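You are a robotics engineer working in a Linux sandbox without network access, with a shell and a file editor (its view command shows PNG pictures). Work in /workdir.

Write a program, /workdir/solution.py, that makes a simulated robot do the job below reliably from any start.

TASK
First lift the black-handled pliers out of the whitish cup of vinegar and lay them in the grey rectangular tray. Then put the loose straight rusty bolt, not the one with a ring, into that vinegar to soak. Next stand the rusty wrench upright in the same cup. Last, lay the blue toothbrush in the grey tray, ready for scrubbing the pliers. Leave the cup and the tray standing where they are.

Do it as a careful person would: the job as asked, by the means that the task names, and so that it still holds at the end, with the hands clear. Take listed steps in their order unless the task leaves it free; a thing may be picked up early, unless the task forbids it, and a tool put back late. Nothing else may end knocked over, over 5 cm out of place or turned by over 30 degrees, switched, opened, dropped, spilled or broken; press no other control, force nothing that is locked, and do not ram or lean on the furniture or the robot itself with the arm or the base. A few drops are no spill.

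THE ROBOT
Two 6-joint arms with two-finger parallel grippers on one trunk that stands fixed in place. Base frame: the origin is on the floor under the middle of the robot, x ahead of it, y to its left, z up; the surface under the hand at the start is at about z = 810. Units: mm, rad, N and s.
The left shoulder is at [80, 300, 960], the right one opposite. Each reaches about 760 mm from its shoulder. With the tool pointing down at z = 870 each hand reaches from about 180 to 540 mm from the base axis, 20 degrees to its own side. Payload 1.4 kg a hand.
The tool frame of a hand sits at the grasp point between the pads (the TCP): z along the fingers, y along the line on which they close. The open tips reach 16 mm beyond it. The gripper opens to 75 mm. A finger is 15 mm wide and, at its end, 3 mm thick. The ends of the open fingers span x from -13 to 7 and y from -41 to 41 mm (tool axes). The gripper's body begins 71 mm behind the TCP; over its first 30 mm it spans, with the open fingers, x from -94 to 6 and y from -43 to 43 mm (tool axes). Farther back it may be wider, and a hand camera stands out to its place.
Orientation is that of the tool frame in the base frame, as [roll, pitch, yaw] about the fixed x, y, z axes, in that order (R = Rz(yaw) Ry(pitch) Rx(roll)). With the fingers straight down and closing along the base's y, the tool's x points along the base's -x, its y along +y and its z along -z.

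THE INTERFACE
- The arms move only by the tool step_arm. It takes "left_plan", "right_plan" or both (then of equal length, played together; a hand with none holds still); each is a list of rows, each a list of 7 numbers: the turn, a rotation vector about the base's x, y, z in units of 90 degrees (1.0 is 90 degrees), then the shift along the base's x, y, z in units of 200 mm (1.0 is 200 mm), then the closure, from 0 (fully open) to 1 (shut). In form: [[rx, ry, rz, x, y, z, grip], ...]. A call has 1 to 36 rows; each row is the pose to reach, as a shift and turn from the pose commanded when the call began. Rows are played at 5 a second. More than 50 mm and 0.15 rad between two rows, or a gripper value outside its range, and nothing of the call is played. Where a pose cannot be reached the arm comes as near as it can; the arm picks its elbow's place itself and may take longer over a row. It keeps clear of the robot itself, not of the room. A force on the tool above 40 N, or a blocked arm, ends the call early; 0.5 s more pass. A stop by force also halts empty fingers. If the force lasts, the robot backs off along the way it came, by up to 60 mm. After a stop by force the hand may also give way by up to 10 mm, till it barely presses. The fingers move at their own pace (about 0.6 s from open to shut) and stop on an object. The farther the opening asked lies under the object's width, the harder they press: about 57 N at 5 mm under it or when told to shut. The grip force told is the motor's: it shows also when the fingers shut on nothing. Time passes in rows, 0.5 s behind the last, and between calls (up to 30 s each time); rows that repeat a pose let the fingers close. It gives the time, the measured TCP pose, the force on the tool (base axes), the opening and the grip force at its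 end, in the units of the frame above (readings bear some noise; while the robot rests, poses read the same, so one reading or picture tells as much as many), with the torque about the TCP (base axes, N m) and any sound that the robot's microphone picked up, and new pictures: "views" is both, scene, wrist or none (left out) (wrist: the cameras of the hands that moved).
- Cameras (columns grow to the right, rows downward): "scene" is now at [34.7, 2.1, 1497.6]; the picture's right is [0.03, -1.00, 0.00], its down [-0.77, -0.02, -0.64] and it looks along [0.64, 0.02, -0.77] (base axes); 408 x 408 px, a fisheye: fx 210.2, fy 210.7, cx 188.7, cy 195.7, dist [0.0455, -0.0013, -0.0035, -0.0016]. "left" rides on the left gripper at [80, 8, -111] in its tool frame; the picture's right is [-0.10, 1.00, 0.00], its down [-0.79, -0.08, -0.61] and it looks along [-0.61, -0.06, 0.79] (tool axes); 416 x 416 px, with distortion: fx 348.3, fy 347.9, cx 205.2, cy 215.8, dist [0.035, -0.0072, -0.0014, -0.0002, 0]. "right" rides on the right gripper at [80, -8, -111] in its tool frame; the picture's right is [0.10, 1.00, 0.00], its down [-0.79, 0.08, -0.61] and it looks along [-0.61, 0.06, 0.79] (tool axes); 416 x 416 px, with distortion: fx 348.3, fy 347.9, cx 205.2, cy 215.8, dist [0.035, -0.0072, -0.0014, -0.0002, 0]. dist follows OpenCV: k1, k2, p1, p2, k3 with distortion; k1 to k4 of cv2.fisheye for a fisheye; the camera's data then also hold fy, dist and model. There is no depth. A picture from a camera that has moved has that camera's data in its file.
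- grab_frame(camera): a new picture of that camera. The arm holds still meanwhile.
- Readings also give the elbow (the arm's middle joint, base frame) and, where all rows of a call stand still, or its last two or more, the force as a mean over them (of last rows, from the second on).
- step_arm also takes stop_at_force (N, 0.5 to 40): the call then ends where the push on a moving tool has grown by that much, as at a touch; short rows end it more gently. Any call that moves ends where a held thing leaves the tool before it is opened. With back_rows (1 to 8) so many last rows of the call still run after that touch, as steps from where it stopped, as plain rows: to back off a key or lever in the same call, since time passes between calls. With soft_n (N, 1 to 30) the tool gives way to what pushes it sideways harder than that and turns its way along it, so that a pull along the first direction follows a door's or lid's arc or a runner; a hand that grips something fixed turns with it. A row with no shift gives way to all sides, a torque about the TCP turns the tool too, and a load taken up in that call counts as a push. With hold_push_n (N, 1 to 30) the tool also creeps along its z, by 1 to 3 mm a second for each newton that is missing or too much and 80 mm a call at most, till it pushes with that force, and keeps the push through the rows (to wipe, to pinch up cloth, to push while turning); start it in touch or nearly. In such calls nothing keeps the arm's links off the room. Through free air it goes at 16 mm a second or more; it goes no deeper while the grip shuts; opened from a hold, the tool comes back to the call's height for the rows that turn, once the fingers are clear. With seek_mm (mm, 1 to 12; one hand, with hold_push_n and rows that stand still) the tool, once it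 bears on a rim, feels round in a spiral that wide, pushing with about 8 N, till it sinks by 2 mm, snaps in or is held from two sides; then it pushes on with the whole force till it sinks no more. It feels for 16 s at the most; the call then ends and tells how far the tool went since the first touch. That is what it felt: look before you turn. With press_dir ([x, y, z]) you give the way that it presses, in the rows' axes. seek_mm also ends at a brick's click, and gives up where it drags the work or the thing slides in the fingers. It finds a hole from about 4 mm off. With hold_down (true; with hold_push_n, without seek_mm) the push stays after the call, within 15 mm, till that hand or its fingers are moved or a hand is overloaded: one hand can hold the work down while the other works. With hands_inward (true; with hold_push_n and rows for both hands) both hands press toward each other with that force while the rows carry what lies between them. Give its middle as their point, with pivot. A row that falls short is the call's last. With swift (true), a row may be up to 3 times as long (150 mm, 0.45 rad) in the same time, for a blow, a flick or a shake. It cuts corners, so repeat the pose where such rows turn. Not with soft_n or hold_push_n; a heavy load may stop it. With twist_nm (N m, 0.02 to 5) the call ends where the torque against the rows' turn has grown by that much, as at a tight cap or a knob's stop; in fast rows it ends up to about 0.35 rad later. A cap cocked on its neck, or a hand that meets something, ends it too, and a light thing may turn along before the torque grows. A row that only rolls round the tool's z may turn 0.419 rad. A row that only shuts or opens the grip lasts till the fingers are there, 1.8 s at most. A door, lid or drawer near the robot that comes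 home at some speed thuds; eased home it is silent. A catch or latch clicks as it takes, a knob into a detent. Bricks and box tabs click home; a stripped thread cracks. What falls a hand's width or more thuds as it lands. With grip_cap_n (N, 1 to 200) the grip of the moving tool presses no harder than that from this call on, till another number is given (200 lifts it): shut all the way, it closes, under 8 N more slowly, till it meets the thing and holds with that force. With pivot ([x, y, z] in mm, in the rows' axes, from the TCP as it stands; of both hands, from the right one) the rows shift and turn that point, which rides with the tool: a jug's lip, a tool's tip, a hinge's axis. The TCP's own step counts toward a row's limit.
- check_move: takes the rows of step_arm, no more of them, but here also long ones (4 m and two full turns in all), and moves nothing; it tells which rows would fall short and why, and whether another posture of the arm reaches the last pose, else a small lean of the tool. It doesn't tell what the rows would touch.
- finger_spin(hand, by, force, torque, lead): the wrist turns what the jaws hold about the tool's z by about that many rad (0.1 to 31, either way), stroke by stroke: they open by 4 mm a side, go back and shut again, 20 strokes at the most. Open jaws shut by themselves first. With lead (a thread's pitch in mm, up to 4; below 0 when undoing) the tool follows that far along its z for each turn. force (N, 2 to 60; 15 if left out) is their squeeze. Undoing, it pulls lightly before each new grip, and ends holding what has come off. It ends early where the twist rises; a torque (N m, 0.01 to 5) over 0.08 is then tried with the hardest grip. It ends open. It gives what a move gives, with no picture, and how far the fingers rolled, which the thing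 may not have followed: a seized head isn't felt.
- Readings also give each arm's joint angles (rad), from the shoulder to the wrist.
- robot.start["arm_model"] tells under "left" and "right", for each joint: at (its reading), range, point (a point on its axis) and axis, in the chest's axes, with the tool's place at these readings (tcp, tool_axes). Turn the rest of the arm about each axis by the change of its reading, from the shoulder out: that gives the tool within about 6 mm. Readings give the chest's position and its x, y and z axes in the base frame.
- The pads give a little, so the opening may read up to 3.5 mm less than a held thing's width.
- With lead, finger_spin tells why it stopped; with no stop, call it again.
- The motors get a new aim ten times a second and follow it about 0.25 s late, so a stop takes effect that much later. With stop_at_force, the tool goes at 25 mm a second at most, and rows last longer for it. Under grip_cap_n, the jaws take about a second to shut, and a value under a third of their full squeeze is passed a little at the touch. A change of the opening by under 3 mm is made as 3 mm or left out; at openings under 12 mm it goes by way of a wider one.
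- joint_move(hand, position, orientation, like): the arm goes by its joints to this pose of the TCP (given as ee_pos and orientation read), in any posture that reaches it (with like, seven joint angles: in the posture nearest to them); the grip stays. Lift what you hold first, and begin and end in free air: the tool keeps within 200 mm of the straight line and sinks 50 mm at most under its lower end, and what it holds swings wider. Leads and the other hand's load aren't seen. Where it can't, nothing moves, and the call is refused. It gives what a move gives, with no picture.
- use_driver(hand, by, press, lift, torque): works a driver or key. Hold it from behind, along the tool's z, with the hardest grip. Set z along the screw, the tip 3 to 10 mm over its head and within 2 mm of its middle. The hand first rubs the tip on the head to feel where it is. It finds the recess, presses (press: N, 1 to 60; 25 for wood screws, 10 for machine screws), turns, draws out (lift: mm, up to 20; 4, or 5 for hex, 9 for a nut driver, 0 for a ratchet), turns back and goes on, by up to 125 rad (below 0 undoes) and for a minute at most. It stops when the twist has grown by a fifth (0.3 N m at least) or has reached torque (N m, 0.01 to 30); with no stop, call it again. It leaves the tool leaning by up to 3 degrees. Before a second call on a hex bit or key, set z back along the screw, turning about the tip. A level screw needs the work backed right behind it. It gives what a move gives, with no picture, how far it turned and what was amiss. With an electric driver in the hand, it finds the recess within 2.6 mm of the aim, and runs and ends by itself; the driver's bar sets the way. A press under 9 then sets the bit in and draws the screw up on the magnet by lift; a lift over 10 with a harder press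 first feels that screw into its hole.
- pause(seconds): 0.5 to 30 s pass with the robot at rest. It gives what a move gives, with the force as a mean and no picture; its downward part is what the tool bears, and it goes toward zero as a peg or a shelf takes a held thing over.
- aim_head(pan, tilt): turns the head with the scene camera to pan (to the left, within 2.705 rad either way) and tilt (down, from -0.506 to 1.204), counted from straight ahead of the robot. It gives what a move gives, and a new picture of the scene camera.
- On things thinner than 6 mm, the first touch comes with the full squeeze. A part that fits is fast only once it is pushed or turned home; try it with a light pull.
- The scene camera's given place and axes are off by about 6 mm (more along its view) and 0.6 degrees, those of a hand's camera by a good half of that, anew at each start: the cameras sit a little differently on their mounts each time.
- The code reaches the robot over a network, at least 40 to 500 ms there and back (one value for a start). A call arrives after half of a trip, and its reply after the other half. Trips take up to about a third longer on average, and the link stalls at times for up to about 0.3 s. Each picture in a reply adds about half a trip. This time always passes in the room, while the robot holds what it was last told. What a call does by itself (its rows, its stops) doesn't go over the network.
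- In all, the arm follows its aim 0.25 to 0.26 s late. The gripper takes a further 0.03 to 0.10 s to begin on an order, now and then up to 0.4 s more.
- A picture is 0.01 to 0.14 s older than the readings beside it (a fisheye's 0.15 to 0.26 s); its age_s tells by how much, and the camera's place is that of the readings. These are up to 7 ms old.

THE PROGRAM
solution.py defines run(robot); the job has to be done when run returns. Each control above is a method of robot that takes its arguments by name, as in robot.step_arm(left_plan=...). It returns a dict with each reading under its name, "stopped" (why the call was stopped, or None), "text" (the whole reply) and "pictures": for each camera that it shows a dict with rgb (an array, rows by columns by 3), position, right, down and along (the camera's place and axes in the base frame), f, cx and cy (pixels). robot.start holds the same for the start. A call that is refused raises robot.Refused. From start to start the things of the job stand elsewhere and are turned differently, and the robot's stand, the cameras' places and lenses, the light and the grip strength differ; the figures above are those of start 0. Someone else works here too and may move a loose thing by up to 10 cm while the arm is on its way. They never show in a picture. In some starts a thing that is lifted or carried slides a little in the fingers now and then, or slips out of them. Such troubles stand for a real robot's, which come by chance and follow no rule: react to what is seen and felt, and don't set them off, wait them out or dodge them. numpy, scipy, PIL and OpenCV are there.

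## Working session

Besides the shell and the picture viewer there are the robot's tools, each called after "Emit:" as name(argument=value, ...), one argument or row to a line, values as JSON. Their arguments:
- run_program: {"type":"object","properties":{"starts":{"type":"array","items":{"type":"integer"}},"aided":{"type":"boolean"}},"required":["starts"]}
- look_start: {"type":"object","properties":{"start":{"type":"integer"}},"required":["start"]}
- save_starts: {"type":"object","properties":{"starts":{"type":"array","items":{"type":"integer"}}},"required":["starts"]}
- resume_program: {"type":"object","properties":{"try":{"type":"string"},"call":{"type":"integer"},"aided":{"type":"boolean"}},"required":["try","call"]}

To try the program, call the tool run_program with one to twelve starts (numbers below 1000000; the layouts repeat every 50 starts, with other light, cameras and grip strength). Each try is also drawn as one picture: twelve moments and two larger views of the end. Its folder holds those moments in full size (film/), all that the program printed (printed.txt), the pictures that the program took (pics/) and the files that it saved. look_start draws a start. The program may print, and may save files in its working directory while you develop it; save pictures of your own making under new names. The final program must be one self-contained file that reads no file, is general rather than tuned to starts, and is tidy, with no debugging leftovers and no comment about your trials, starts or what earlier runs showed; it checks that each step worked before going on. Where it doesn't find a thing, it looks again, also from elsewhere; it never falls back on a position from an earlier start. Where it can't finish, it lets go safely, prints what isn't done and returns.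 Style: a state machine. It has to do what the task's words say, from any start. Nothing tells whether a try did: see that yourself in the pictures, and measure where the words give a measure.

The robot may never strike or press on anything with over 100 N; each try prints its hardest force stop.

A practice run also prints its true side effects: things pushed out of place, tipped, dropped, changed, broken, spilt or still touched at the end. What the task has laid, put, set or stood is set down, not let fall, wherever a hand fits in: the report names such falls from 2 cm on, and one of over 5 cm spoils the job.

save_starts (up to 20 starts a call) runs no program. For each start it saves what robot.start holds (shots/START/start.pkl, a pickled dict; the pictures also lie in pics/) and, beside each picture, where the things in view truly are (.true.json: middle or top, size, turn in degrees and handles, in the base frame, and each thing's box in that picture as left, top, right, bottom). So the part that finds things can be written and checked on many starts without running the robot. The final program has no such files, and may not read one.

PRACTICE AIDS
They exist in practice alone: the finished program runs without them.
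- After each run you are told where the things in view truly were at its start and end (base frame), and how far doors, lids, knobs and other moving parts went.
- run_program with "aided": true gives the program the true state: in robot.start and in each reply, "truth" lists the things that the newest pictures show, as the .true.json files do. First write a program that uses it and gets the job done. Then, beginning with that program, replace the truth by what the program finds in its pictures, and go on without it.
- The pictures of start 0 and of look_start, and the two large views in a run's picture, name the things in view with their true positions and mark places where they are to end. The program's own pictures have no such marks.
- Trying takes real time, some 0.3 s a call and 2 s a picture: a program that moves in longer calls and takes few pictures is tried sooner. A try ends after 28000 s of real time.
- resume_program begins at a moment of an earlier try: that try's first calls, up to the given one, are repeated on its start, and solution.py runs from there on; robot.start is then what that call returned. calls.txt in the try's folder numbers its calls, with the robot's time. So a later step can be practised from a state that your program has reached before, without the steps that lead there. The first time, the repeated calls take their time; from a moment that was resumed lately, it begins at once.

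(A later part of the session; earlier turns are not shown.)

```bash
cd /workdir; cat src/80_job.py
```

```text
# ----------------------------------------------------------------- the job

class State(Enum):
    """The states of the job. Each is handled by the method of its name, which returns the next."""
    SWEEP = auto()      # both hands take pictures of the whole table
    SURVEY = auto()     # find cup, tray and items in them
    CHOOSE = auto()     # tick the current item off, or decide how to take it
    DRAW = auto()       # lift the pliers out of the cup by their handles
    LAY = auto()        # lay them flat, to be taken anew at their joint
    PICK = auto()       # take a lying item
    CARRY = auto()      # bring it over the place where it is to go
    INSPECT = auto()    # see how it sits in the fingers, and where that place is now
    LOWER = auto()      # set it down
    RELEASE = auto()    # let go and withdraw
    SEEK = auto()       # see where the item is now
    RECOVER = auto()    # get clear after trouble
    GIVE_UP = auto()    # set down what is held and let go
    FINISH = auto()     # park the hands


# Tool poses: x, y towards the arm's own side, z, and tilt and roll in degrees.
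SWEEP = ((340, 360, 900, 5, -10), (400, 470, 1020, 15, -10), (400, 260, 1020, 15, 10), (420, 170, 1030, 25, 80),
         (600, 160, 1040, 62, 105), (470, 50, 1030, 30, 0), (400, 100, 1030, 25, -80), (290, 60, 1020, 15, 5))
PARKED = (250, 520, 1020, 15, 0)
MOST_SETBACKS, MOST_PICKS = 10, 12     # per item
SURE_RIM, SURE_IN_CUP = 0.42, 0.5      # matches from which these count as found
FAINT_RIM = 0.22                       # one that confirms a known place, but cannot correct it


def own_side_pose(side, x, y, z, tilt, roll):
    sign = 1 if side == "left" else -1
    point = vec(x, sign * y, z)
    return Pose(point, tool_axes(bearing(side, point), tilt * DEG, sign * roll * DEG))


def change(shape, before, after):
    """How far a shape moves at most between two poses."""
    return norm(after.carry(shape.points) - before.carry(shape.points)).max()


class Job:
    def __init__(self, robot):
        self.rig, self.room = Rig(robot), Room()
        self.arms = list(self.rig.arms.values())
        self.to_do = list(ITEMS)
        self.setbacks = self.picks = self.sweeps = self.inspections = 0
        self.calibrated = False
        self.views = []
        self.arm = self.way = self.target = None   # who carries the item, how, and to which tool pose
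        self.expected = None                       # where the item was last seen or let go
        self.set_down = False                      # whether it was last let go at its goal
        self.rumour = None                         # a new place of cup or tray that only one view has shown

    @property
    def item(self):
        return self.to_do[0]

    @property
    def helper(self):
        return self.rig.other(self.arm)

    def run(self):
        state = State.SWEEP
        while state:
            try:
                state = getattr(self, state.name.lower())()
            except (Trouble, ValueError, IndexError, cv2.error) as trouble:    # or a picture beyond use
                print(f"Trouble in {state.name}: {trouble}.")
                self.setbacks += 1
                if state in (State.GIVE_UP, State.FINISH):
                    state = State.FINISH if self.setbacks < MOST_SETBACKS + 4 else None
                else:
                    state = State.RECOVER if self.setbacks <= MOST_SETBACKS else State.GIVE_UP
        for item in self.to_do:
            print(f"Not done: the {item.name} into the {item.goal}.")

    # Moves and looks that several states use.

    def travel(self, arm, pose):
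        arm.follow(plan_path(self.room, arm, arm.solve(pose)), "carry" if arm.held else "fast")

    def withdraw(self, arm, wish=35):
        if free_gap(self.room, arm, arm.joints) < 0.7 * wish:
            arm.glide(plan_escape(self.room, arm, wish))

    def park(self, arm):
        pose = own_side_pose(arm.side, *PARKED)
        if norm(arm.pose.p - pose.p) > 30:
            self.withdraw(arm)
            self.travel(arm, pose)

    def free_hand(self, arm):
        """Gets an empty hand clear and open, with the other one out of its way."""
        self.park(self.rig.other(arm))
        self.withdraw(arm)
        if arm.closure:
            arm.grip(FULL_OPENING)

    def observe(self, arm, points, **wishes):
        self.withdraw(arm)
        if arm.closure:
            arm.grip(FULL_OPENING)
        self.travel(arm, plan_view(self.room, arm, points, **wishes))
        return arm.look()

    def close_on(self, width):
        """Shuts the fingers on the item and checks that they hold something of its width."""
        arm = self.arm
        arm.grip(0, rows=6)
        if abs(arm.opening - width + 1.5) > 0.15 * width + 3:
            raise Trouble(f"the fingers closed to {arm.opening:.0f} mm on the {self.item.name}")
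        arm.held, self.set_down = self.item, False
        del self.room.places[self.item]

    def let_go(self):
        """Opens the fingers: a little, or over the cup as far as there is room."""
        room, arm = self.room, self.arm
        if arm.held:
            self.expected = room.places[arm.held] = arm.pose @ arm.hold
        arm.held = None
        arm.relax()
        openings = [arm.opening + 12]
        if outside_cup(room.cup, arm.pose.p) < 0:
            openings += [opening for opening in np.linspace(arm.opening + 22, FULL_OPENING, 5)
                         if opening <= arm.opening + 22 or room.gap(hand_solid(arm.pose, opening), ITEMS) > 3]
        arm.grip(max(openings))

    def unseen(self, what, view):
        """The trouble that a view does not show something. Later views are taken from elsewhere."""
        self.room.poor_viewpoints.append(view.pose.p)
        return Trouble(f"{what} cannot be seen")

    def update_vessel(self, name, view):
        """Corrects the place of the cup or the tray from a view. Returns how far it has moved.

        That it stands somewhere quite else is believed once two views agree on it.
        """
        shape, outside = {"cup": (CUP, outside_cup), "tray": (TRAY, outside_tray)}[name]
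        before = getattr(self.room, name)
        score, place = find_again(shape, before, view)
        rival, elsewhere = find_shifted(shape, before, view)
        if rival > max(score + 0.1, SURE_RIM):
            rumour, self.rumour = self.rumour or before, elsewhere
            if min(norm(elsewhere.p - before.p), norm(elsewhere.p - rumour.p)) > 15:
                raise self.unseen(f"the {name}'s rim", view)
            score, place = rival, elsewhere
        if score < FAINT_RIM:
            raise self.unseen(f"the {name}'s rim", view)
        if score < SURE_RIM:
            return 0.0
        self.rumour = None
        shift, depth = place.p - before.p, unit((before.p - view.pose.p) * [1, 1, 0])
        if abs(shift @ depth) < 12:    # distance is what a single view tells worst
            place = place.shifted(-0.7 * (shift @ depth) * depth)
        place = shape.at(*place.p[:2], before.yaw + wrap(place.yaw - before.yaw, shape.period))
        for item, pose in self.room.places.items():
            if norm(shift) > 12 and outside(before, pose.p) < 0:
                self.room.places[item] = place @ before.inverse() @ pose
        setattr(self.room, name, place)
        return change(shape, before, place)

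    def spot(self, item, views, low=TABLE_LOW, high=TABLE_HIGH):
        """Notes an item's place if the views show it lying within a rectangle."""
        for score, place in find_lying(item.shape, views, low, high)[:1]:
            if score > item.sure:
                self.room.places[item] = raised(place, self.room.floor_under(place.p) - TABLE)
                return True
        return False

    def spot_in_cup(self, item, views):
        """Notes an item's place if the views show it in the cup."""
        cup = self.room.cup
        score, place = find_handles(cup, views) if item is THE_PLIERS else find_in_cup(item, cup, views)
        if score < SURE_IN_CUP - 0.1 * self.set_down:
            return False
        self.room.places[item] = place
        return True

    # The states.

    def sweep(self):
        for arm in self.arms:
            self.withdraw(arm, 35 if self.room.cup else 130)
            self.park(arm)
        self.sweeps += 1
        self.views = []
        for arm in self.arms:
            self.free_hand(arm)
            for station in SWEEP:
                variation = RANDOM.uniform(-1, 1, 5) * (20, 30, 0, 4, 10) * (self.sweeps > 1)
                pose = own_side_pose(arm.side, *station + variation)
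                if self.sweeps == 1 or free_gap(self.room, arm, arm.solve(pose)) > 20:
                    self.travel(arm, pose)
                    self.views.append(arm.look())
            self.park(arm)
        if not self.calibrated and calibrate_arms(self.rig, self.views) > 2.5:
            raise Trouble("the pictures of the table do not agree")
        self.calibrated = True
        return State.SURVEY

    def survey(self):
        room, views, self.views = self.room, self.views, []
        cups = [cup for score, cup in find_lying(CUP, views) if score > SURE_RIM]
        if room.cup:
            near = [cup for cup in cups if norm(cup.p - room.cup.p) < 120]
            room.cup = near[0] if near else room.cup
        else:
            handles = [find_handles(cup, clearest(views, CUP, cup, 6))[0] for cup in cups]
            if max(handles, default=0) < SURE_IN_CUP:
                raise Trouble("no cup with pliers in it was found")
            room.cup = cups[np.argmax(handles)]
        room.other_cups = [cup for cup in cups if norm(cup.p - room.cup.p) > 80]
        for score, tray in find_lying(TRAY, views)[:1]:
            room.tray = tray if score > SURE_RIM else room.tray
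        room.map_clutter(views)
        for item in self.to_do:
            room.places.pop(item, None)
            if not (item is THE_PLIERS and self.spot_in_cup(item, clearest(views, CUP, room.cup, 6))):
                self.spot(item, views)
        if not room.tray:
            raise Trouble("the tray was not found")
        if self.item not in room.places and self.set_down:
            print(f"The {self.item.name} is hidden from view: let go in the {self.item.goal}, and nowhere else.")
            room.places[self.item] = self.expected
        if self.item not in room.places:
            raise Trouble(f"the {self.item.name} was not found")
        return State.CHOOSE

    def choose(self):
        room, item = self.room, self.item
        if item not in room.places or not room.tray:
            return State.SWEEP
        self.expected = place = room.places[item]
        if room.in_cup(place) if item.goal == "cup" else self.set_down and room.in_tray(item, place):
            print(f"Done: the {item.name} into the {item.goal}.")
            self.to_do.pop(0)
            self.setbacks = self.picks = 0
            self.expected, self.set_down = None, False
            room.poor_viewpoints.clear()
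            return State.CHOOSE if self.to_do else State.FINISH
        self.picks += 1
        if self.picks > MOST_PICKS:
            return State.GIVE_UP
        return State.DRAW if room.in_cup(place) else State.PICK

    def draw(self):
        room = self.room
        self.arm, how = plan_handle_grasp(room, self.arms)
        arm = self.arm
        self.free_hand(arm)
        tool = handle_grasp(room.places[THE_PLIERS], *how)
        self.travel(arm, raised(backed(tool, 30), 50))
        points = np.vstack([room.cup.carry(CUP.points), room.places[THE_PLIERS].carry(HANDLES.points)])
        side_view = self.observe(self.helper, points, distance=330, steepness=35 * DEG, across=tool.R[:, 1],
                                 keep_off=arm_solid(arm, arm.solve(tool)))
        if self.update_vessel("cup", side_view) > 12:
            return State.CHOOSE
        if not self.spot_in_cup(THE_PLIERS, [side_view, arm.look()]):
            raise self.unseen("the pliers' handles", side_view)
        tool = handle_grasp(room.places[THE_PLIERS], *how)
        arm.glide(raised(tool, 32))
        arm.settle(raised(tool, 32))
        arm.glide(tool)
        arm.settle(tool, within=3, tries=2)
        hold = arm.pose.inverse() @ room.places[THE_PLIERS]
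        arm.hold = hold.shifted(-EY * (hold.p + HANDLE_GRIP * hold.R[:, 0]))
        self.close_on(63)
        for _ in range(3):
            arm.glide(plan_escape(room, arm, 45))
            if lowest(placed(PLIERS.solid, arm.pose @ arm.hold)) > TABLE + CUP_HEIGHT + 15:
                return State.LAY
        raise Trouble("the pliers do not come clear of the cup")

    def lay(self):
        arm = self.arm
        self.park(self.helper)
        arc = plan_laying_arc(self.room, arm)
        self.travel(arm, raised(arc[0], 45))
        arm.settle(raised(arc[0], 45), within=6)
        arm.follow(np.vstack([arm.line(arc[0]), arm.solve(arc)]), "slow")
        arm.settle(arc[-1], within=4, tries=2)
        self.let_go()
        arm.glide(backed(arm.pose, 60))
        return State.SEEK

    def pick(self):
        room, item = self.room, self.item
        to_goal, aside = (IntoTray if item.goal == "tray" else IntoCup)(room, item), OntoTable(room, item)
        for self.way, lean, skew in ((to_goal, item.lean, 0), (aside, item.lean, 0),
                                     (aside, item.lean, 55 * DEG), (aside, 2.5 * item.lean, 55 * DEG)):
            if plan := plan_grasp(room, self.arms, item, self.way, lean, skew):
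                break
        else:
            raise Trouble(f"no hand can take the {item.name}")
        self.arm, grip, how = plan
        arm, width = self.arm, grip[2]
        self.free_hand(arm)
        self.travel(arm, backed(grasp(item, room.places[item], grip, *how)[0], 75))
        score, place = find_again(item.shape, room.places[item], arm.look())
        if score < item.sure - 0.1:
            return State.SEEK
        room.places[item] = place
        tool, arm.hold = grasp(item, place, grip, *how)
        arm.grip(opening_for(width, *how[2:]))
        arm.glide(backed(tool, 20))
        arm.settle(backed(tool, 20), within=1.5)
        with suppress(Trouble):    # the fingertips are meant to meet the table
            arm.glide(raised(tool, -6))
        self.close_on(width)
        arm.glide(raised(tool, 50))
        self.inspections = 0
        return State.CARRY

    def carry(self):
        arm = self.arm
        self.target = plan_release(arm, self.way, near=self.target if self.inspections else None)
        if not self.target:
            self.way, self.inspections = OntoTable(self.room, self.item), 0
            self.target = plan_release(arm, self.way)
        if not self.target:
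            raise Trouble(f"the {self.item.name} cannot be set down as it is held")
        entry = self.way.entry(self.target, arm.hold)
        needed = joined(*[arm_solid(arm, arm.solve(pose)) for pose in (entry, self.target)])
        if (not self.inspections or norm(entry.R - arm.pose.R).max() > 0.6
                or between(needed, arm_solid(self.helper, self.helper.joints)) < 55):
            self.park(self.helper)
            self.inspections = 0
        self.travel(arm, entry)
        arm.settle(entry, within=3)
        return State.INSPECT

    def inspect(self):
        room, arm, item = self.room, self.arm, self.item
        to_goal = not isinstance(self.way, OntoTable)
        if self.inspections:
            view = self.helper.look()
        else:
            rim = room.cup.carry(CUP.points) if item.goal == "cup" else room.tray.carry(TRAY.points)
            points = np.vstack([(arm.pose @ arm.hold).carry(item.shape.points)] + [rim[::3]] * to_goal)
            view = self.observe(self.helper, points, distance=340, steepness=(35 if item.goal == "cup" else 45) * DEG,
                                across=arm.pose.R[:, 1], keep_off=arm_solid(arm, arm.solve(self.target)))
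        self.inspections += 1
        score, hold = find_held(item.shape, arm.pose, arm.hold, view)
        if score < 0.3:
            raise self.unseen(f"the {item.name} in the fingers", view)
        moved = max(change(item.shape, arm.hold, hold), self.update_vessel(item.goal, view) if to_goal else 0)
        if moved < (3 if isinstance(self.way, IntoCup) else 6) + 2 * self.inspections:
            return State.LOWER
        if self.inspections > 5:
            raise Trouble(f"the {item.name} does not stay still in the fingers")
        arm.hold = hold
        return State.CARRY

    def lower(self):
        arm, target = self.arm, self.target
        entry = self.way.entry(target, arm.hold)
        for share in np.linspace(0, 1, math.ceil(norm(entry.p - target.p) / 50) + 1)[1:]:
            goal = entry.towards(target, share)
            arm.glide(goal)
            if arm.pose.p[2] - goal.p[2] > 19:
                if isinstance(self.way, IntoCup):
                    foot = target.p + target.R @ self.way.foot(arm.hold)[1]
                    self.room.blocked.append((foot - self.room.cup.p)[:2])
                arm.glide(entry)
                raise Trouble(f"the {self.item.name} does not go down")
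        arm.settle(raised(target, -self.way.press), within=2.5, tries=2)
        return State.RELEASE

    def release(self):
        self.let_go()
        self.set_down = not isinstance(self.way, OntoTable)
        self.arm.glide(plan_escape(self.room, self.arm, 40))
        return State.SEEK

    def seek(self):
        room, item = self.room, self.item
        centre = vec(*self.expected.p[:2], TABLE)
        arms = sorted(self.arms, key=lambda arm: norm(FOOT[arm.side] - centre))
        for arm in self.arms:
            self.withdraw(arm)
        if item is not THE_BRUSH and (norm(centre - room.cup.p) < 100 or item not in room.places):
            views, points = [], room.cup.carry(box_points((-40, -40, 30), (40, 40, 180), 60))
            for arm, steepness in zip(arms * 2, (75, 65, 89, 50)):
                self.free_hand(arm)
                views.append(self.observe(arm, points, steepness=steepness * DEG))
                if len(views) > 1 and self.spot_in_cup(item, views):
                    return State.CHOOSE
        views = []
        for arm, radius in zip((arms[0], *arms), (115, 170, 170)):
            self.free_hand(arm)
            points = centre + radius * heading(np.arange(12) * math.pi / 6)
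            views.append(self.observe(arm, points, distance=170 + 1.4 * radius))
            if self.spot(item, views, centre[:2] - radius, centre[:2] + radius):
                if self.set_down and item.goal == "tray":
                    self.update_vessel("tray", views[-1])
                return State.CHOOSE
        return State.SWEEP

    def recover(self):
        arm = self.arm
        if arm and arm.held and not arm.is_empty:
            self.withdraw(arm)
            if arm.opening > 45:
                return State.LAY
            self.inspections = 0
            if self.setbacks % 3 == 0:
                self.way = OntoTable(self.room, self.item)
            return State.CARRY
        if arm and arm.closure:
            self.let_go()
        return State.SEEK if self.expected else State.SWEEP

    def give_up(self):
        arm = self.arm
        if arm and arm.held and not arm.is_empty:
            self.withdraw(arm)
            if arm.opening > 45:
                self.lay()
                return State.FINISH
            self.park(self.helper)
            way = OntoTable(self.room, self.item)
            height = lowest(arm_solid(arm, arm.joints)) - TABLE
            target = plan_release(arm, way) or raised(arm.pose, -height)
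            self.travel(arm, way.entry(target, arm.hold))
            arm.glide(raised(target, -5))
        if arm and arm.closure:
            self.let_go()
        return State.FINISH

    def finish(self):
        for arm in self.arms:
            if not arm.held:
                self.park(arm)
        return None


def run(robot):
    Job(robot).run()
```

```bash
cd /workdir; cat src/55_vision.py; cat src/60_room.py
```

```text
# ------------------------------------------------------------------ vision

def outline_match(shape, poses, view, softness=1.0):
    """How well each outline point shows in a view (-1 to 1), and whether it is in sight."""
    eye = apply(flipped(poses.R), view.pose.p - poses.p)[..., None, :]
    pixel = norm(shape.points - eye)[..., None] / view.focal[0]
    ray = unit(shape.points - eye)
    along = unit(shape.along - (shape.along * ray).sum(-1, keepdims=True) * ray)
    normal = unit(shape.outward - sum((shape.outward * axis).sum(-1, keepdims=True) * axis for axis in (ray, along)))
    radius = np.hypot(shape.width * norm(normal[..., :2]), shape.height * normal[..., 2])[..., None]
    margin = 1.8 * softness * pixel
    inner, outer = np.maximum(radius - margin, 0), np.maximum(radius, margin / 2) + margin
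    spots = [view.project(poses.carry(shape.points + normal * r)) for r in (inner, outer)]
    inside, outside = (sample(view.tones(softness), uv) for uv in spots)
    seen = np.minimum(*(sample(view.free, uv) for uv in spots))
    return np.tanh(((inside - outside) * shape.colour).sum(-1)), seen


def match(shape, poses, views, softness=1.0):
    """The mean match of a shape at each pose. What no view shows counts as a poor match."""
    matches, seen = np.array([outline_match(shape, poses, view, softness) for view in views]).swapaxes(0, 1)
    return (((matches * seen).sum(0) + 0.05) / (seen.sum(0) + 0.15)) @ shape.weight / 0.9


def fit(shape, views, pose_of, guess, spread, tries=200, doubt=0.0):
    """The parameters near a guess at which pose_of puts the shape where the views show it, and the match.

    The doubt is what a unit of each parameter has to gain in the match.
    """
    best, spread = np.array(guess, float), np.array(spread, float)
    for softness, count in zip((3, 2.5, 2, 1.5, 1, 1, 1, 1), (3, 2, 1, 1, 1, 1, 1, 1)):
        trial = np.vstack([best, best + spread * RANDOM.uniform(-1, 1, (count * tries, len(best)))])
        scores = match(shape, pose_of(*trial.T), views, softness) - np.abs(trial * doubt).sum(-1)
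        best, spread = trial[scores.argmax()], spread * 0.55
    return best, scores.max()


def credit(shape, pose, view):
    """The match of that part of a shape which a view shows; less if it shows little."""
    matches, seen = outline_match(shape, pose, view)
    share = seen @ shape.weight
    return (matches * seen) @ shape.weight / max(share, 0.4)


def clearest(views, shape, pose, count=3):
    """The few views that show a shape at this pose largest."""
    points = pose.carry(shape.points)
    size = [view.sees(points).mean() ** 2 * view.focal[0] / norm(view.pose.p - pose.p) for view in views]
    return [views[i] for i in np.argsort(size)[::-1][:count]]


def edge_evidence(shape, views, chart, sectors):
    """For each outward direction, how much every spot of a chart looks like the shape's edge."""
    colour = shape.colour[0].astype(np.float32)
    evidence, seen = np.zeros((sectors,) + chart.points.shape[:2], np.float32), 0.3
    for view in views:
        uv = view.project(chart.points)
        steepness = (view.pose.p[2] - chart.points[..., 2]) / norm(chart.points - view.pose.p)
        weight = cv2.erode(sample(view.free, uv), np.ones((5, 5))) * steepness.astype(np.float32) ** 2
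        tone = blur(sample(view.tones(1.0), uv) @ colour, 0.6)
        seen = seen + weight
        for k in range(sectors // 2):
            dx, dy, _ = 1.8 * heading(2 * math.pi * k / sectors)
            ahead, behind = (cv2.warpAffine(tone, np.array([[1, 0, s * dy], [0, 1, s * dx]]), tone.shape[::-1])
                             for s in (-1, 1))
            if shape.is_rim:
                evidence[[k, k + sectors // 2]] += weight * (np.tanh(tone - ahead) + np.tanh(tone - behind))
            else:
                evidence[[k, k + sectors // 2]] += weight * np.tanh([behind - ahead, ahead - behind])
    return maximum_filter(evidence / seen, (1, 2, 2))


def survey(shape, views, low, high, count=6):
    """The most promising places (x, y, yaw) of a lying shape within a rectangle of the table."""
    main = (shape.colour == shape.colour[0]).all(1)
    outward, step, sectors = shape.outward[main], 2.0, 24
    outline = shape.points[main] + outward * shape.width[main, None] * (not shape.is_rim)
    reach = norm(outline[:, :2]).max()
    border = int(reach / step) + 2
    chart = Chart(np.subtract(low, border * step), np.add(high, border * step), step,
                  TABLE + shape.rest.p[2] + outline[0, 2])
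    evidence = edge_evidence(shape, views, chart, sectors)
    rows, columns = np.array(evidence.shape[1:]) - 2 * border
    top, top_yaw = np.full((rows, columns), -1.0), np.zeros((rows, columns))
    for yaw in np.arange(0, shape.period, 5 / reach):
        cells = np.rint(outline @ about(2, yaw).T / step).astype(int) + border
        sector = np.rint((np.arctan2(outward[:, 1], outward[:, 0]) + yaw) * sectors / (2 * math.pi))
        score = np.zeros((rows, columns), np.float32)
        for (i, j, _), k, weight in zip(cells, sector.astype(int) % sectors, shape.weight[main]):
            score = cv2.scaleAdd(evidence[k, i:i + rows, j:j + columns], weight, score)
        top_yaw[score > top] = yaw
        top = np.maximum(top, score)
    peaks = np.argwhere((top == maximum_filter(top, 21)) & (top > 0))
    peaks = peaks[np.argsort(-top[tuple(peaks.T)])[:count]]
    return [(*chart.points[i + border, j + border, :2], top_yaw[i, j]) for i, j in peaks]


def find_lying(shape, views, low=TABLE_LOW, high=TABLE_HIGH):
    """Where a shape may lie within a rectangle of the table: (match, pose), the best first."""
    middle = shape.points[(shape.colour == shape.colour[0]).all(1), 0]
    middle = (middle.min() + middle.max()) / 2
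    found = []
    for x, y, yaw in survey(shape, views, low, high):
        near = clearest(views, shape, shape.at(x, y, yaw), 5 if shape.is_rim else 3)
        guesses = [(x, y, yaw)]
        if not shape.is_rim:
            guesses.append((x + 2 * middle * math.cos(yaw), y + 2 * middle * math.sin(yaw), yaw + math.pi))
        fits = [fit(shape, near, shape.at, guess, (6, 6, 8 / shape.reach), 60) for guess in guesses]
        best, score = max(fits, key=lambda result: result[1])
        found.append((score, shape.at(*best)))
    return sorted(found, key=lambda result: -result[0])


def find_again(shape, place, view):
    """A lying shape's pose near a known place, and its credit in the view."""
    floor = place.p[2] - shape.rest.p[2]

    def pose_of(x, y, yaw):
        return shape.at(x, y, yaw, floor)

    pose = pose_of(*fit(shape, [view], pose_of, (*place.p[:2], place.yaw), (12, 12, 12 / shape.reach))[0])
    return credit(shape, pose, view), pose


def find_shifted(shape, place, view):
    """The best credit and pose of a lying shape that someone may have moved from a known place."""
    found = [(credit(shape, pose, view), pose)
             for _, pose in find_lying(shape, [view], place.p[:2] - 110, place.p[:2] + 110)
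             if view.sees(pose.carry(shape.points)).mean() > 0.6]
    return max(found, key=lambda result: result[0], default=(0.0, place))


def find_handles(cup, views):
    """The match and the pose of pliers that stand in a cup."""
    def pose_of(azimuth, out, aside, up, lean, skew):
        R = about(2, azimuth) @ about(1, math.pi / 2 + lean) @ about(2, skew)
        return Pose(cup.p + apply(about(2, azimuth), vec(out, aside, up)) + 80 * R[..., 0], R)

    fits = [fit(HANDLES, views, pose_of, (azimuth, 34, 0, 152, 0.37, 0), (0.3, 5, 12, 2, 0.05, 0.08), 30)
            for azimuth in np.arange(12) * math.pi / 6]
    best, score = fit(HANDLES, views, pose_of, max(fits, key=lambda result: result[1])[0], (0.1, 4, 4, 3, 0.06, 0.06))
    return score, pose_of(*best)


def find_in_cup(item, cup, views):
    """The match and the pose of the bolt or the wrench, leaning in a cup.

    The bolt shows through the mouth as a dark bar, the wrench as a rusty one above the vinegar.
    """
    if item is THE_BOLT:
        colour, beside, leans_at, shown, ranges = 2 * BLACK, 8, 72, (16, 80), [(-22, -2), (-8, 8), (24, 38)]
    else:
        colour, beside, leans_at, shown, ranges = RUST, 11, 128, (100, 150), [(-28, 28), (-20, 20), (0, 44)]

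    def axis(azimuth, foot_out, foot_aside, top_out):
        foot = apply(about(2, azimuth), vec(foot_out, foot_aside, 0))
        return cup.p + foot + 6 * EZ, unit(top_out[..., None] * heading(azimuth) + leans_at * EZ - foot)

    def evidence(*parameters):
        """The summed match of the bar's points, and how many of them the views show."""
        foot, up = (part[:, None] for part in axis(*parameters))
        points = foot + up * np.linspace(*shown, 12)[:, None]
        depth = np.maximum(TABLE + CUP_HEIGHT - points[..., 2:], 0)
        total = count = 0
        for view in views:
            ray = points - view.pose.p
            in_mouth = norm((points + ray * depth / ray[..., 2:] - cup.p)[..., :2]) < CUP_RADIUS - 5
            seen = view.sees(points) & (in_mouth | (depth[..., 0] == 0))
            across = unit(np.cross(ray, up))
            left, middle, right = (sample(view.tones(1.5), view.project(points + k * across)) @ colour
                                   for k in (-beside, 0, beside))
            total += (np.tanh(middle - np.maximum(left, right)) * seen).sum(-1)
            count += seen.sum(-1)
        return total, count

    best = minimise(lambda *how: -evidence(*how)[0], [(-math.pi, math.pi), *ranges], size=1000)[1][:, None]
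    (total,), (count,) = evidence(*best)
    (foot,), (up,) = axis(*best)
    axes = about(2, math.atan2(up[1], up[0])) @ about(1, -math.asin(up[2]))
    return total / (count + 6), Pose(foot - item.shape.points[:, 0].min() * up, axes)


def find_held(shape, tool, hold, view):
    """The credit and the pose in the tool frame of a held shape, which may have slid or pivoted."""
    pad = Pose(vec(0, 0, 10), np.eye(3))

    def slipped(x, y, z, pitch, yaw):
        return pad @ Pose(np.zeros(3), about(1, pitch) @ about(2, yaw)) @ pad.inverse().shifted(vec(x, y, z)) @ hold

    searches = [(0, (5, 2, 5, 0.06, 0.02))] + [(pitch, (18, 2, 7, 0.2, 0.02)) for pitch in (0, -0.35, 0.35, -0.7, 0.7)]
    fits = [fit(shape, [view], lambda *how: tool @ slipped(*how), (0, 0, 0, pitch, 0), spread, 120,
                doubt=(0.004, 0.004, 0.004, 0.3, 0.3)) for pitch, spread in searches]
    seen = slipped(*max(fits, key=lambda result: result[1])[0])
    return credit(shape, tool @ seen, view), seen


# ---------------------------------------------------------------- the room

CUP_FLOOR, TRAY_FLOOR = TABLE + 4, TABLE + 2.5


def wall_gap(outside, above):
    """The distance from a thin upright wall, of points so far outside it and above its rim."""
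    return np.hypot(outside, np.maximum(above, 0))


def outside_cup(cup, points):
    share = np.clip((points[..., 2] - TABLE) / CUP_HEIGHT, 0, 1)
    return norm(points[..., :2] - cup.p[:2]) - (CUP_FLOOR_RADIUS + share * (CUP_RADIUS - 1.5 - CUP_FLOOR_RADIUS))


def outside_tray(tray, points):
    corner = np.abs((points - tray.p) @ tray.R[:, :2]) - (TRAY_HALF - 2 - 18)
    taper = 5 * np.clip(1 - (points[..., 2] - TABLE) / TRAY_HEIGHT, 0, 1)
    return norm(np.maximum(corner, 0)) + np.minimum(corner.max(-1), 0) - 18 + taper


def joined(*solids):
    """Several (centres, radii) as one."""
    shape = np.broadcast_shapes(*[centres.shape[:-2] for centres, _ in solids])
    return (np.concatenate([np.broadcast_to(c, shape + c.shape[-2:]) for c, _ in solids], -2),
            np.concatenate([radii for _, radii in solids]))


def placed(solid, pose):
    return pose.carry(solid[:, :3]), solid[:, 3]


def hand_solid(tool, opening):
    fingers = tool.carry(finger_points(opening))
    return joined((fingers, np.zeros(fingers.shape[-2])), placed(PALM, tool))


def lowest(solid):
    return (solid[0][..., 2] - solid[1]).min(-1)


def between(first, second):
    """The gap between a stack of solids and a single one."""
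    (centres, radii), (others, their_radii) = first, second
    flat = centres.reshape(-1, 3)
    gaps = np.concatenate([(cdist(part, others) - their_radii).min(1)
                           for part in np.array_split(flat, len(flat) // 1000 + 1)])
    return (gaps.reshape(centres.shape[:-1]) - radii).min(-1)


class Room:
    """What is known of the things on the table."""

    def __init__(self):
        self.cup = self.tray = None
        self.other_cups = []
        self.places = {}      # the pose of each item that is not in a hand
        self.blocked = []     # spots of the cup's floor that the wrench did not get down to
        self.poor_viewpoints = []
        self.chart = Chart((200, -700), (900, 700), 4.0)
        self.clutter = None

    def map_clutter(self, views):
        """Marks where the table is unseen or not bare: a hole, a thing, its edge."""
        tones = []
        for view in views:
            seen = view.sees(self.chart.points)
            tone = sample(view.tones(2.0), view.project(self.chart.points)).mean(-1)
            tones.append(np.ma.masked_array(tone - np.percentile(tone[seen], 75) if seen.any() else tone, ~seen))
        dark = np.ma.median(np.ma.stack(tones), axis=0).filled(-1) < -0.4
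        self.clutter = blur((dark | (self.chart.points[..., 0] < TABLE_LOW[0] + 20)).astype(np.float32), 4)

    def clutter_at(self, points):
        return 1 - sample(1 - self.clutter, (points[..., 1::-1] - self.chart.low[::-1]) / self.chart.step)

    def gap(self, solid, ignoring=()):
        """How far a solid is from everything that stands or lies on the table."""
        centres, radii = solid
        gaps = [np.full(centres.shape[:-1], 200.0)]
        height = centres[..., 2] - TABLE
        if self.cup:
            gaps.append(wall_gap(outside_cup(self.cup, centres), height - CUP_HEIGHT) - 1.5)
        if self.tray:
            gaps.append(wall_gap(outside_tray(self.tray, centres), height - TRAY_HEIGHT) - 1)
        gaps += [wall_gap(np.maximum(outside_cup(cup, centres), 0), height - CUP_HEIGHT) - 10
                 for cup in self.other_cups]
        gap = (np.min(gaps, 0) - radii).min(-1)
        things = [placed(item.shape.solid, place) for item, place in self.places.items() if item not in ignoring]
        return np.minimum(gap, between(solid, joined(*things))) if things else gap

    def in_cup(self, place):
        return outside_cup(self.cup, place.p) < 0 and abs(place.R[2, 0]) > 0.5

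    def in_tray(self, item, place):
        return outside_tray(self.tray, placed(item.shape.solid, place)[0]).max() < 4

    def floor_under(self, point):
        return TRAY_FLOOR if self.tray and outside_tray(self.tray, point) < 0 else TABLE
```

```bash
cd /workdir; cat src/70_planning.py
```

```text
# ---------------------------------------------------------------- planning
# Every plan is the minimum of a cost over a few parameters. A cost of IMPOSSIBLE or more
# means that a joint limit or a needed gap is not kept.

IMPOSSIBLE = 1000.0
PAD = 0.5            # tool x of the middle of the pads' ends
BACKGROUND = 745.0   # the x from which on other things may stand
BOLT_HEAD = vec(-36, 0, 0)
HANDLE_GRIP = -65.0  # where along the pliers the fingers take the handles


def shortfall(value, need, wish, weight):
    """No cost from the wished value up, the weight at the needed one, IMPOSSIBLE below that."""
    lack = np.maximum(wish - value, 0) / (wish - need)
    return np.where(lack > 1, IMPOSSIBLE * lack, weight * lack ** 2)


def reach_cost(arm, *tools):
    return shortfall(np.min([arm.slack(arm.solve(tool)) for tool in tools], 0), 0.03, 0.25, 4)


def arm_solid(arm, q, opening=None):
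    """Hand, load and links of an arm at the joints q."""
    tool = arm.tool(q)
    load = [placed(arm.held.shape.solid, tool @ arm.hold)] if arm.held else []
    return joined(hand_solid(tool, arm.opening if opening is None else opening), arm.links(q), *load)


def free_gap(room, arm, q):
    """The gap that an arm on its way keeps from the table, the things and the other arm."""
    solid, other = arm_solid(arm, q), arm.rig.other(arm)
    centres, radii = arm_solid(other, other.joints)
    return np.min([room.gap(solid), lowest(solid) - TABLE,
                   between(solid, (centres[::4], radii[::4] + 45))], 0)


def hand_cost(room, tool, opening, ignoring, need=3.0):
    """The cost of a hand's nearness to things, where only its fingertips may touch the table."""
    return (shortfall(room.gap(hand_solid(tool, opening), ignoring), need, need + 12, 6)
            + shortfall(lowest(placed(PALM, tool)) - TABLE, 6, 25, 4))


def plan_path(room, arm, goal):
    """A joint path to a goal, bowed as far as it takes to keep clear of everything."""
    start = arm.joints
    count = int(np.abs((goal - start) * LEVER).max() / 30) + 8
    t = np.linspace(0, 1, count)
    bows = np.stack([np.sin(math.pi * t ** 0.6), np.sin(math.pi * (1 - t) ** 0.6)], -1)
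    straight = np.linspace(start, goal, count)
    ends = free_gap(room, arm, straight[[0, -1]])
    allowed = np.minimum(np.minimum(ends[0] + 150 * t, ends[1] + 150 * (1 - t)) - 2, 25)

    def bowed(swivel, *bends):
        shoulder, elbow = (np.stack(bends[i::2], -1) @ bows.T for i in (0, 1))
        swing = swivel[:, None] * np.sin(math.pi * t)
        return straight + np.stack([swing, shoulder, elbow, -shoulder - elbow, 0 * swing, 0 * swing], -1)

    def cost(*parameters):
        paths = bowed(*parameters)
        return (shortfall((free_gap(room, arm, paths) - allowed).min(-1), -12, 0, 30)
                + shortfall(arm.slack(paths[:, 1:-1]).min(-1), -0.06, 0, 5) + 10 * norm(np.array(parameters).T) ** 2)

    if cost(*np.zeros((5, 1)))[0] < 1:
        return straight
    least, best = minimise(cost, [(-0.3, 0.3)] + [(-0.6, 0.2), (-0.5, 0.5)] * 2, size=32, rounds=6)
    if least >= IMPOSSIBLE:
        raise Trouble(f"the {arm.side} arm has no clear way")
    return bowed(*best[:, None])[0]


def plan_escape(room, arm, wish):
    """The end of a straight move that takes the hand and its load away from all it is near."""
    here = arm.pose

    def end(x, y, z, tip):
        return Pose(here.p + vec(x, y, z), here.R @ about(1, tip))

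    def cost(x, y, z, tip):
        q = arm.solve(here.towards(end(x, y, z, tip)[:, None], np.linspace(0.08, 1, 9)))
        gaps = free_gap(room, arm, q)
        return (shortfall(gaps[:, -1], 0.4 * wish, wish, 60) + (np.maximum(4 - gaps, 0) ** 2).sum(-1)
                + shortfall(arm.slack(q[:, 3:]).min(-1), -0.03, 0.15, 4)
                + z / 60 + (x ** 2 + y ** 2) / 30 ** 2 + (tip / 0.2) ** 2)

    return end(*minimise(cost, [(-70, 70), (-70, 70), (10, 200), (-0.4, 0.4)], size=64, rounds=8)[1])


def plan_view(room, arm, points, distance=260, steepness=60 * DEG, across=None, keep_off=None):
    """A tool pose from which an arm's camera sees the points, if it can across the given plane."""
    centre = points.mean(0)
    aim = np.array([0, -0.27, 1])
    straighten = about(0, -math.atan2(-aim[1], aim[2]))
    joints = arm.joints

    def camera(azimuth, dip, span, roll):
        R = about(2, azimuth) @ about(1, math.pi / 2 + dip) @ about(2, math.pi / 2 + roll)
        return Pose(centre - span[..., None] * R[..., 2], R @ straighten)

    def cost(azimuth, dip, span, roll):
        eye = camera(azimuth, dip, span, roll)
        q = arm.solve(eye @ arm.mount.inverse())
        seen = sample(arm.lens.free, arm.lens.pixels(eye.inverse().carry(points))).mean(-1)
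        sight = centre + unit(eye.p - centre)[:, None] * np.arange(70, 200, 10)[:, None], np.zeros(13)
        other = arm.rig.other(arm)
        hidden = np.minimum(room.gap(sight, ITEMS), between(sight, hand_solid(other.pose, other.opening)))
        hand = hand_solid(arm.tool(q), FULL_OPENING)[0]
        before_shelf = np.maximum(BACKGROUND - hand[..., 0], hand[..., 2] - TABLE - 160).min(-1)
        total = (shortfall(before_shelf, 0, 20, 2) + shortfall(arm.slack(q), 0.03, 0.2, 2)
                 + shortfall(free_gap(room, arm, q), 20, 45, 4) + 0.3 * norm(q - joints)
                 + 25 * (1 - seen) + ((span - distance) / 70) ** 2 + ((dip - steepness) / (14 * DEG)) ** 2
                 + 5 * np.clip(1 - hidden / 20, 0, 1)
                 + sum(8 * np.maximum(1 - norm(eye.p - spot) / 140, 0) for spot in room.poor_viewpoints))
        if across is not None:
            total += 12 * (1 - (unit(eye.p - centre) @ across) ** 2)
        if keep_off is not None:
            total += shortfall(between(arm_solid(arm, q), keep_off), 55, 100, 5)
        return total

    facing = bearing(arm.side, centre)
    least, best = minimise(cost, [(facing - 1.6, facing + 1.6), (10 * DEG, 89 * DEG), (190, 560), (-2.2, 2.2)])
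    if least >= IMPOSSIBLE:
        raise Trouble(f"the {arm.side} hand cannot get a view")
    return camera(*best) @ arm.mount.inverse()


def grasp(item, place, grip, station, pitch, lean, skew):
    """The tool pose that takes a lying item, and the item's pose in the tool frame.

    The fingers close across the item at x = station, their ends on the floor. They are pitched
    along the item and lean across it; the camera is on the item's -x side unless flipped.
    Fingers that stand askew turn the item by that angle as they close.
    """
    _, _, width, flip, _ = grip
    axes = tool_axes(flip, pitch)
    R = about(2, place.yaw + skew) @ about(0, lean) @ axes
    point = place.p + np.asarray(station)[..., None] * place.R[..., 0]
    floor = place.p[..., 2] - item.shape.rest.p[2]
    drop = -(R[..., 2, :] @ finger_points(width)[:18].T).min(-1)
    pad = vec(PAD, 0, np.maximum((floor + drop + PAD * R[..., 2, 0] - point[..., 2]) / -R[..., 2, 2], 0))
    turned = flipped(axes) @ item.shape.rest.R
    return Pose(point - apply(R, pad), R), Pose(pad - np.asarray(station)[..., None] * turned[..., 0], turned)


def opening_for(width, lean, skew):
    """How far the fingers open for an item. Leaning ones stay close to it, or the upper would ride over it."""
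    return (width + np.maximum(22 - 45 * np.abs(lean), 13) + 12 * np.abs(np.sin(skew))) / np.cos(skew)


def grasp_cost(room, arm, item, place, grip, station, pitch, lean, skew):
    tool, hold = grasp(item, place, grip, station, pitch, lean, skew)
    opening = opening_for(grip[2], lean, skew)
    depth = hold.p[..., 2] + station * hold.R[..., 2, 0]
    x, _, z = np.moveaxis(hold.carry(np.array([(x, 0, s * h) for x, h in item.shoulders for s in (1, -1)])), -1, 0)
    beside = np.maximum(x - FINGER_FRONT, np.interp(-z, -FINGER[:, 0], FINGER[:, 1]) - x).min(-1)
    total = (grip[4] + reach_cost(arm, tool, backed(tool, 75), raised(tool, 50)) + shortfall(beside, 1.5, 5, 2)
             + hand_cost(room, tool, opening, [item]) + shortfall(-depth, -17, -12, 12)
             + (pitch / (25 * DEG)) ** 2 + (2 * lean / item.lean) ** 2 + (skew / (20 * DEG)) ** 2)
    if skew.any():
        fingers = tool.carry(finger_points(opening)[:, :24]), np.zeros(24)
        total += (shortfall(between(fingers, placed(item.shape.solid, place)), 3, 6, 2)
                  + shortfall(room.gap(placed(item.shape.solid, tool @ hold), [item]), -10, 5, 12))
    return total


def resting(item, hold, level, roll, slope, floor):
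    """The tool pose at which a held item, rolled and sloped from a level pose, meets the floor."""
    thing = level @ Pose(np.zeros(3), about(1, slope) @ about(0, roll) @ item.shape.rest.R)
    tool = thing @ hold.inverse()
    low = lowest(joined(placed(item.shape.solid, thing), (tool.carry(finger_points(24)[:18]), np.zeros(18))))
    return raised(tool, floor - low)


# The three ways of setting an item down are alike in form. Each has the grips that suit it, the
# bounds of its parameters, the tool pose and the cost for these, the entry pose from which the
# tool goes straight down, and how much farther it then presses on so that the item is in touch.

class IntoTray:
    """Ways of laying an item in the tray."""
    press = 3

    def __init__(self, room, item):
        self.room, self.item, self.grips = room, item, item.grips
        self.bounds = [(-35, 35), (-45, 45), (0, 2), (-0.4, 0.4), (-0.8, 0.8), (-0.2, 0.2), (0, 12)]

    def tool(self, arm, hold, x, y, reverse, yaw, roll, slope, height):
        level = self.room.tray @ lying(x, y, yaw + math.pi * (reverse > 1), 0)
        return resting(self.item, hold, level, roll, slope, TRAY_FLOOR + height)

    def entry(self, tool, hold):
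        return raised(tool, TRAY_HEIGHT + 30)

    def cost(self, arm, hold, opening, x, y, reverse, yaw, roll, slope, height):
        room, tool = self.room, self.tool(arm, hold, x, y, reverse, yaw, roll, slope, height)
        centres, radii = placed(self.item.shape.solid, tool @ hold)
        inside = -(outside_tray(room.tray, centres) + radii).max(-1)
        total = (reach_cost(arm, tool, self.entry(tool, hold)) + shortfall(inside, 3, 13, 8)
                 + hand_cost(room, tool, opening + 10, [THE_PLIERS, self.item])
                 + (roll / (13 * DEG)) ** 2 + (slope / (5 * DEG)) ** 2 + height / 2)
        if self.item is THE_PLIERS:
            return total + np.maximum(16 - y * np.sign(room.tray.R[:, 1] @ (room.tray.p - FOOT["right"])), 0) / 8
        if THE_PLIERS in room.places:
            others, their_radii = placed(PLIERS.solid, room.places[THE_PLIERS])
            beside = between((centres * [1, 1, 0], radii), (others * [1, 1, 0], their_radii))
            total += np.clip(6 - beside, 0, 12) * 0.7
        return total


class IntoCup:
    """Ways of lowering an item, free end first, into the cup."""

    def __init__(self, room, item):
        self.room, self.item, self.grips = room, item, item.grips
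        self.stands = item is THE_WRENCH
        self.press = 9 if self.stands else 0
        self.bounds = [(-0.9, 0.9), (-0.45, 0.45), (-0.25, 0.25), (-24, 24), (-24, 24), (0, 14 if self.stands else 90)]

    def foot(self, hold):
        """The direction of the item's free end, and that end, in the tool frame."""
        axis = hold.R[..., 0] * np.sign((hold.R[..., 0] * (hold.p - vec(0, 0, 10))).sum(-1))[..., None]
        return axis, hold.p + axis * (self.item.shape.solid[:, 0] + self.item.shape.solid[:, 3]).max()

    def tool(self, arm, hold, swing, lean, roll, x, y, height):
        axis, foot = self.foot(hold)
        tilt = math.pi / 2 - np.arctan2(axis[..., 2], axis[..., 0]) + lean
        R = tool_axes(bearing(arm.side, self.room.cup.p) + swing, tilt, roll)
        return Pose(self.room.cup.p + vec(x, y, CUP_FLOOR - TABLE + height) - apply(R, foot), R)

    def entry(self, tool, hold):
        foot = tool.p + apply(tool.R, self.foot(hold)[1])
        return raised(tool, TABLE + CUP_HEIGHT + 22 - foot[..., 2])

    def cost(self, arm, hold, opening, swing, lean, roll, x, y, height):
        room, tool = self.room, self.tool(arm, hold, swing, lean, roll, x, y, height)
        centres, radii = placed(self.item.shape.solid, tool @ hold)
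        inside, depth = -outside_cup(room.cup, centres) - radii, TABLE + CUP_HEIGHT - centres[..., 2]
        total = (reach_cost(arm, tool, self.entry(tool, hold)) + (swing / 0.6) ** 2
                 + hand_cost(room, tool, opening + 22, [self.item, THE_BOLT], need=4))
        if not self.stands:    # the bolt goes in head first, as its head could catch on the rim
            head = (tool @ hold).carry(BOLT_HEAD[None])[..., 0, 2]
            return (total + shortfall(np.where(depth > -5, inside, 30).min(-1), 5, 14, 6)
                    + shortfall(TABLE + CUP_HEIGHT - head, 20, 30, 2) + height / 4 + 15 * np.maximum(lean + 0.2, 0))
        # The wrench is leaned with its flat on the nearest part of the rim, just enough for friction to hold it.
        offset, up = vec(x, y, 0), -apply(tool.R, self.foot(hold)[0])
        at_foot, at_rim = (np.where(part, inside, 30).min(-1) for part in (depth > 90, np.abs(depth) < 8))
        total += (shortfall(at_foot, 1.5, 6, 6) + shortfall(at_rim, -2, 1, 2) + ((at_rim - 1.5) / 3) ** 2
                  + (norm(up[..., :2] - 0.235 * unit(offset)[..., :2]) / 0.05) ** 2 + height / 2
                  + ((offset * tool.R[..., 1]).sum(-1) / 7) ** 2)
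        if THE_BOLT in room.places:
            others, their_radii = placed(BOLT.solid, room.places[THE_BOLT])
            lower = centres * [1, 1, 0] + 100 * EZ * (depth < 90)[..., None]
            total += np.clip(5 - between((lower, radii), (others * [1, 1, 0], their_radii)), 0, 16)
        return total + sum(np.maximum(20 - norm(offset[..., :2] - spot), 0) for spot in room.blocked)


class OntoTable:
    """Ways of laying an item on bare table, handy for the arm that is nearest to its goal."""
    press = 3

    def __init__(self, room, item):
        self.room, self.item = room, item
        self.grips = [(*item.shank, flip, 0) for flip in (0, math.pi)]
        goal = room.tray if item.goal == "tray" else room.cup
        self.next_foot = min(FOOT.values(), key=lambda foot: norm(foot - goal.p))
        self.bounds = [(300, 520), (-420, 420), (-math.pi, math.pi), (-0.4, 0.4), (-0.15, 0.15)]

    def tool(self, arm, hold, x, y, yaw, roll, slope):
        return resting(self.item, hold, lying(x, y, yaw), roll, slope, TABLE)

    def entry(self, tool, hold):
        return raised(tool, 50)

    def spot_cost(self, thing):
        solid = placed(self.item.shape.solid, thing)
        return (shortfall(self.room.gap(solid, [self.item]), 20, 70, 10) + 40 * self.room.clutter_at(solid[0]).max(-1)
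                + (np.maximum(norm((thing.p - self.next_foot)[..., :2]) - 400, 0) / 25) ** 2)

    def cost(self, arm, hold, opening, x, y, yaw, roll, slope):
        tool = self.tool(arm, hold, x, y, yaw, roll, slope)
        return (reach_cost(arm, tool, self.entry(tool, hold)) + self.spot_cost(tool @ hold)
                + hand_cost(self.room, tool, opening + 12, [self.item], need=10)
                + (roll / (12 * DEG)) ** 2 + (slope / (5 * DEG)) ** 2)


def plan_grasp(room, arms, item, way, lean, skew):
    """The cheapest arm, grip and (station, pitch, lean, skew) from which the way can be gone, or None."""
    place, plans = room.places[item], []
    for arm, grip in itertools.product(arms, way.grips):
        bounds = [grip[:2], (-30 * DEG, 52 * DEG), (-lean, lean), (-skew, skew)]

        def taking(*how):
            return grasp_cost(room, arm, item, place, grip, *how)

        def both(*how):
            hold = grasp(item, place, grip, *how[:4])[1]
            return taking(*how[:4]) + way.cost(arm, hold, grip[2], *how[4:])

        if minimise(taking, bounds, size=96, rounds=5)[0] < IMPOSSIBLE:
            cost, how = minimise(both, bounds + way.bounds, rounds=14)
            plans.append((cost, arm, grip, how[:4]))
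    best = min(plans, key=lambda plan: plan[0], default=[IMPOSSIBLE])
    return best[1:] if best[0] < IMPOSSIBLE else None


def plan_release(arm, way, near=None):
    """The tool pose at which the held item is to be let go, if it can near an earlier one; or None."""
    def cost(*how):
        total = way.cost(arm, arm.hold, arm.opening, *how)
        if near:
            tool = way.tool(arm, arm.hold, *how)
            total += norm(tool.p - near.p) / 15 + 2 * norm(tool.R - near.R).sum(-1)
        return total

    least, how = minimise(cost, way.bounds, rounds=16)
    return way.tool(arm, arm.hold, *how) if least < IMPOSSIBLE else None


def handle_grasp(place, behind, swing, tilt):
    """The tool pose that takes both handles of the standing pliers, with the fingers on the rim."""
    across = place.R[:, 1]
    R = tool_axes(math.atan2(across[1], across[0]) + math.pi * (behind - 0.5) + swing, tilt)
    point = place.p + HANDLE_GRIP * place.R[:, 0]
    tool = Pose(point - apply(R, vec(-3, 0, 3)), R)
    return raised(tool, TABLE + CUP_HEIGHT - (tool.p + apply(R, vec(FINGER_FRONT, 0, 0)))[..., 2])


def plan_handle_grasp(room, arms):
    """The best arm and (behind, swing, tilt) for drawing the pliers out of the cup."""
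    place, plans = room.places[THE_PLIERS], []
    for arm, behind in itertools.product(arms, (0, 1)):
        def cost(swing, tilt, back, tip):
            tool = handle_grasp(place, behind, swing, tilt)
            up = Pose(raised(backed(tool, back), 160).p, tool.R @ about(1, -tip))
            body = placed(PALM, tool)
            return (reach_cost(arm, tool, raised(tool, 45), up) + shortfall(room.gap(body, [THE_PLIERS]), 3, 15, 4)
                    + shortfall(lowest(body) - TABLE, 6, 25, 4) + (swing / (5 * DEG)) ** 2
                    + ((tilt - 80 * DEG) / (8 * DEG)) ** 2 + (back / 15) ** 2 + (tip / 0.2) ** 2)

        least, how = minimise(cost, [(-0.35, 0.35), (55 * DEG, 90 * DEG), (0, 35), (0, 0.3)], size=64)
        plans.append((least, arm, (behind, *how[:2])))
    least, arm, how = min(plans, key=lambda plan: plan[0])
    if least >= IMPOSSIBLE:
        raise Trouble("the pliers' handles are out of reach")
    return arm, how


def plan_laying_arc(room, arm):
    """Tool poses that set the nose of the hanging pliers on bare table and swing them down flat."""
    way, nose = OntoTable(room, THE_PLIERS), vec(79, 0, 0)
    face_up = about(0, math.pi * (arm.hold.R[2, 2] > 0))
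    slopes = np.linspace(66, 4, 12) * DEG

    def arc(x, y, yaw):
        R = about(2, yaw)[..., None, :, :] @ about(1, slopes) @ face_up
        return Pose(vec(x, y, TABLE + 2)[..., None, :] - R @ nose, R)

    def cost(x, y, yaw):
        things = arc(x, y, yaw)[:, [0, 4, 8, 11]]
        tools = things @ arm.hold.inverse()
        return (reach_cost(arm, raised(tools[:, 0], 45), tools[:, 1], tools[:, 2], tools[:, 3])
                + way.spot_cost(things[:, 3]) + hand_cost(room, tools, FULL_OPENING, [THE_PLIERS], need=10).max(-1)
                + norm(things.p[:, 0] - arm.pose.p) / 200)

    least, how = minimise(cost, [(230, 480), (-420, 420), (math.pi - 1.7, math.pi + 1.7)], size=96)
    if least >= IMPOSSIBLE:
        raise Trouble("there is no room to lay the pliers down")
    return arc(*how) @ arm.hold.inverse()
```

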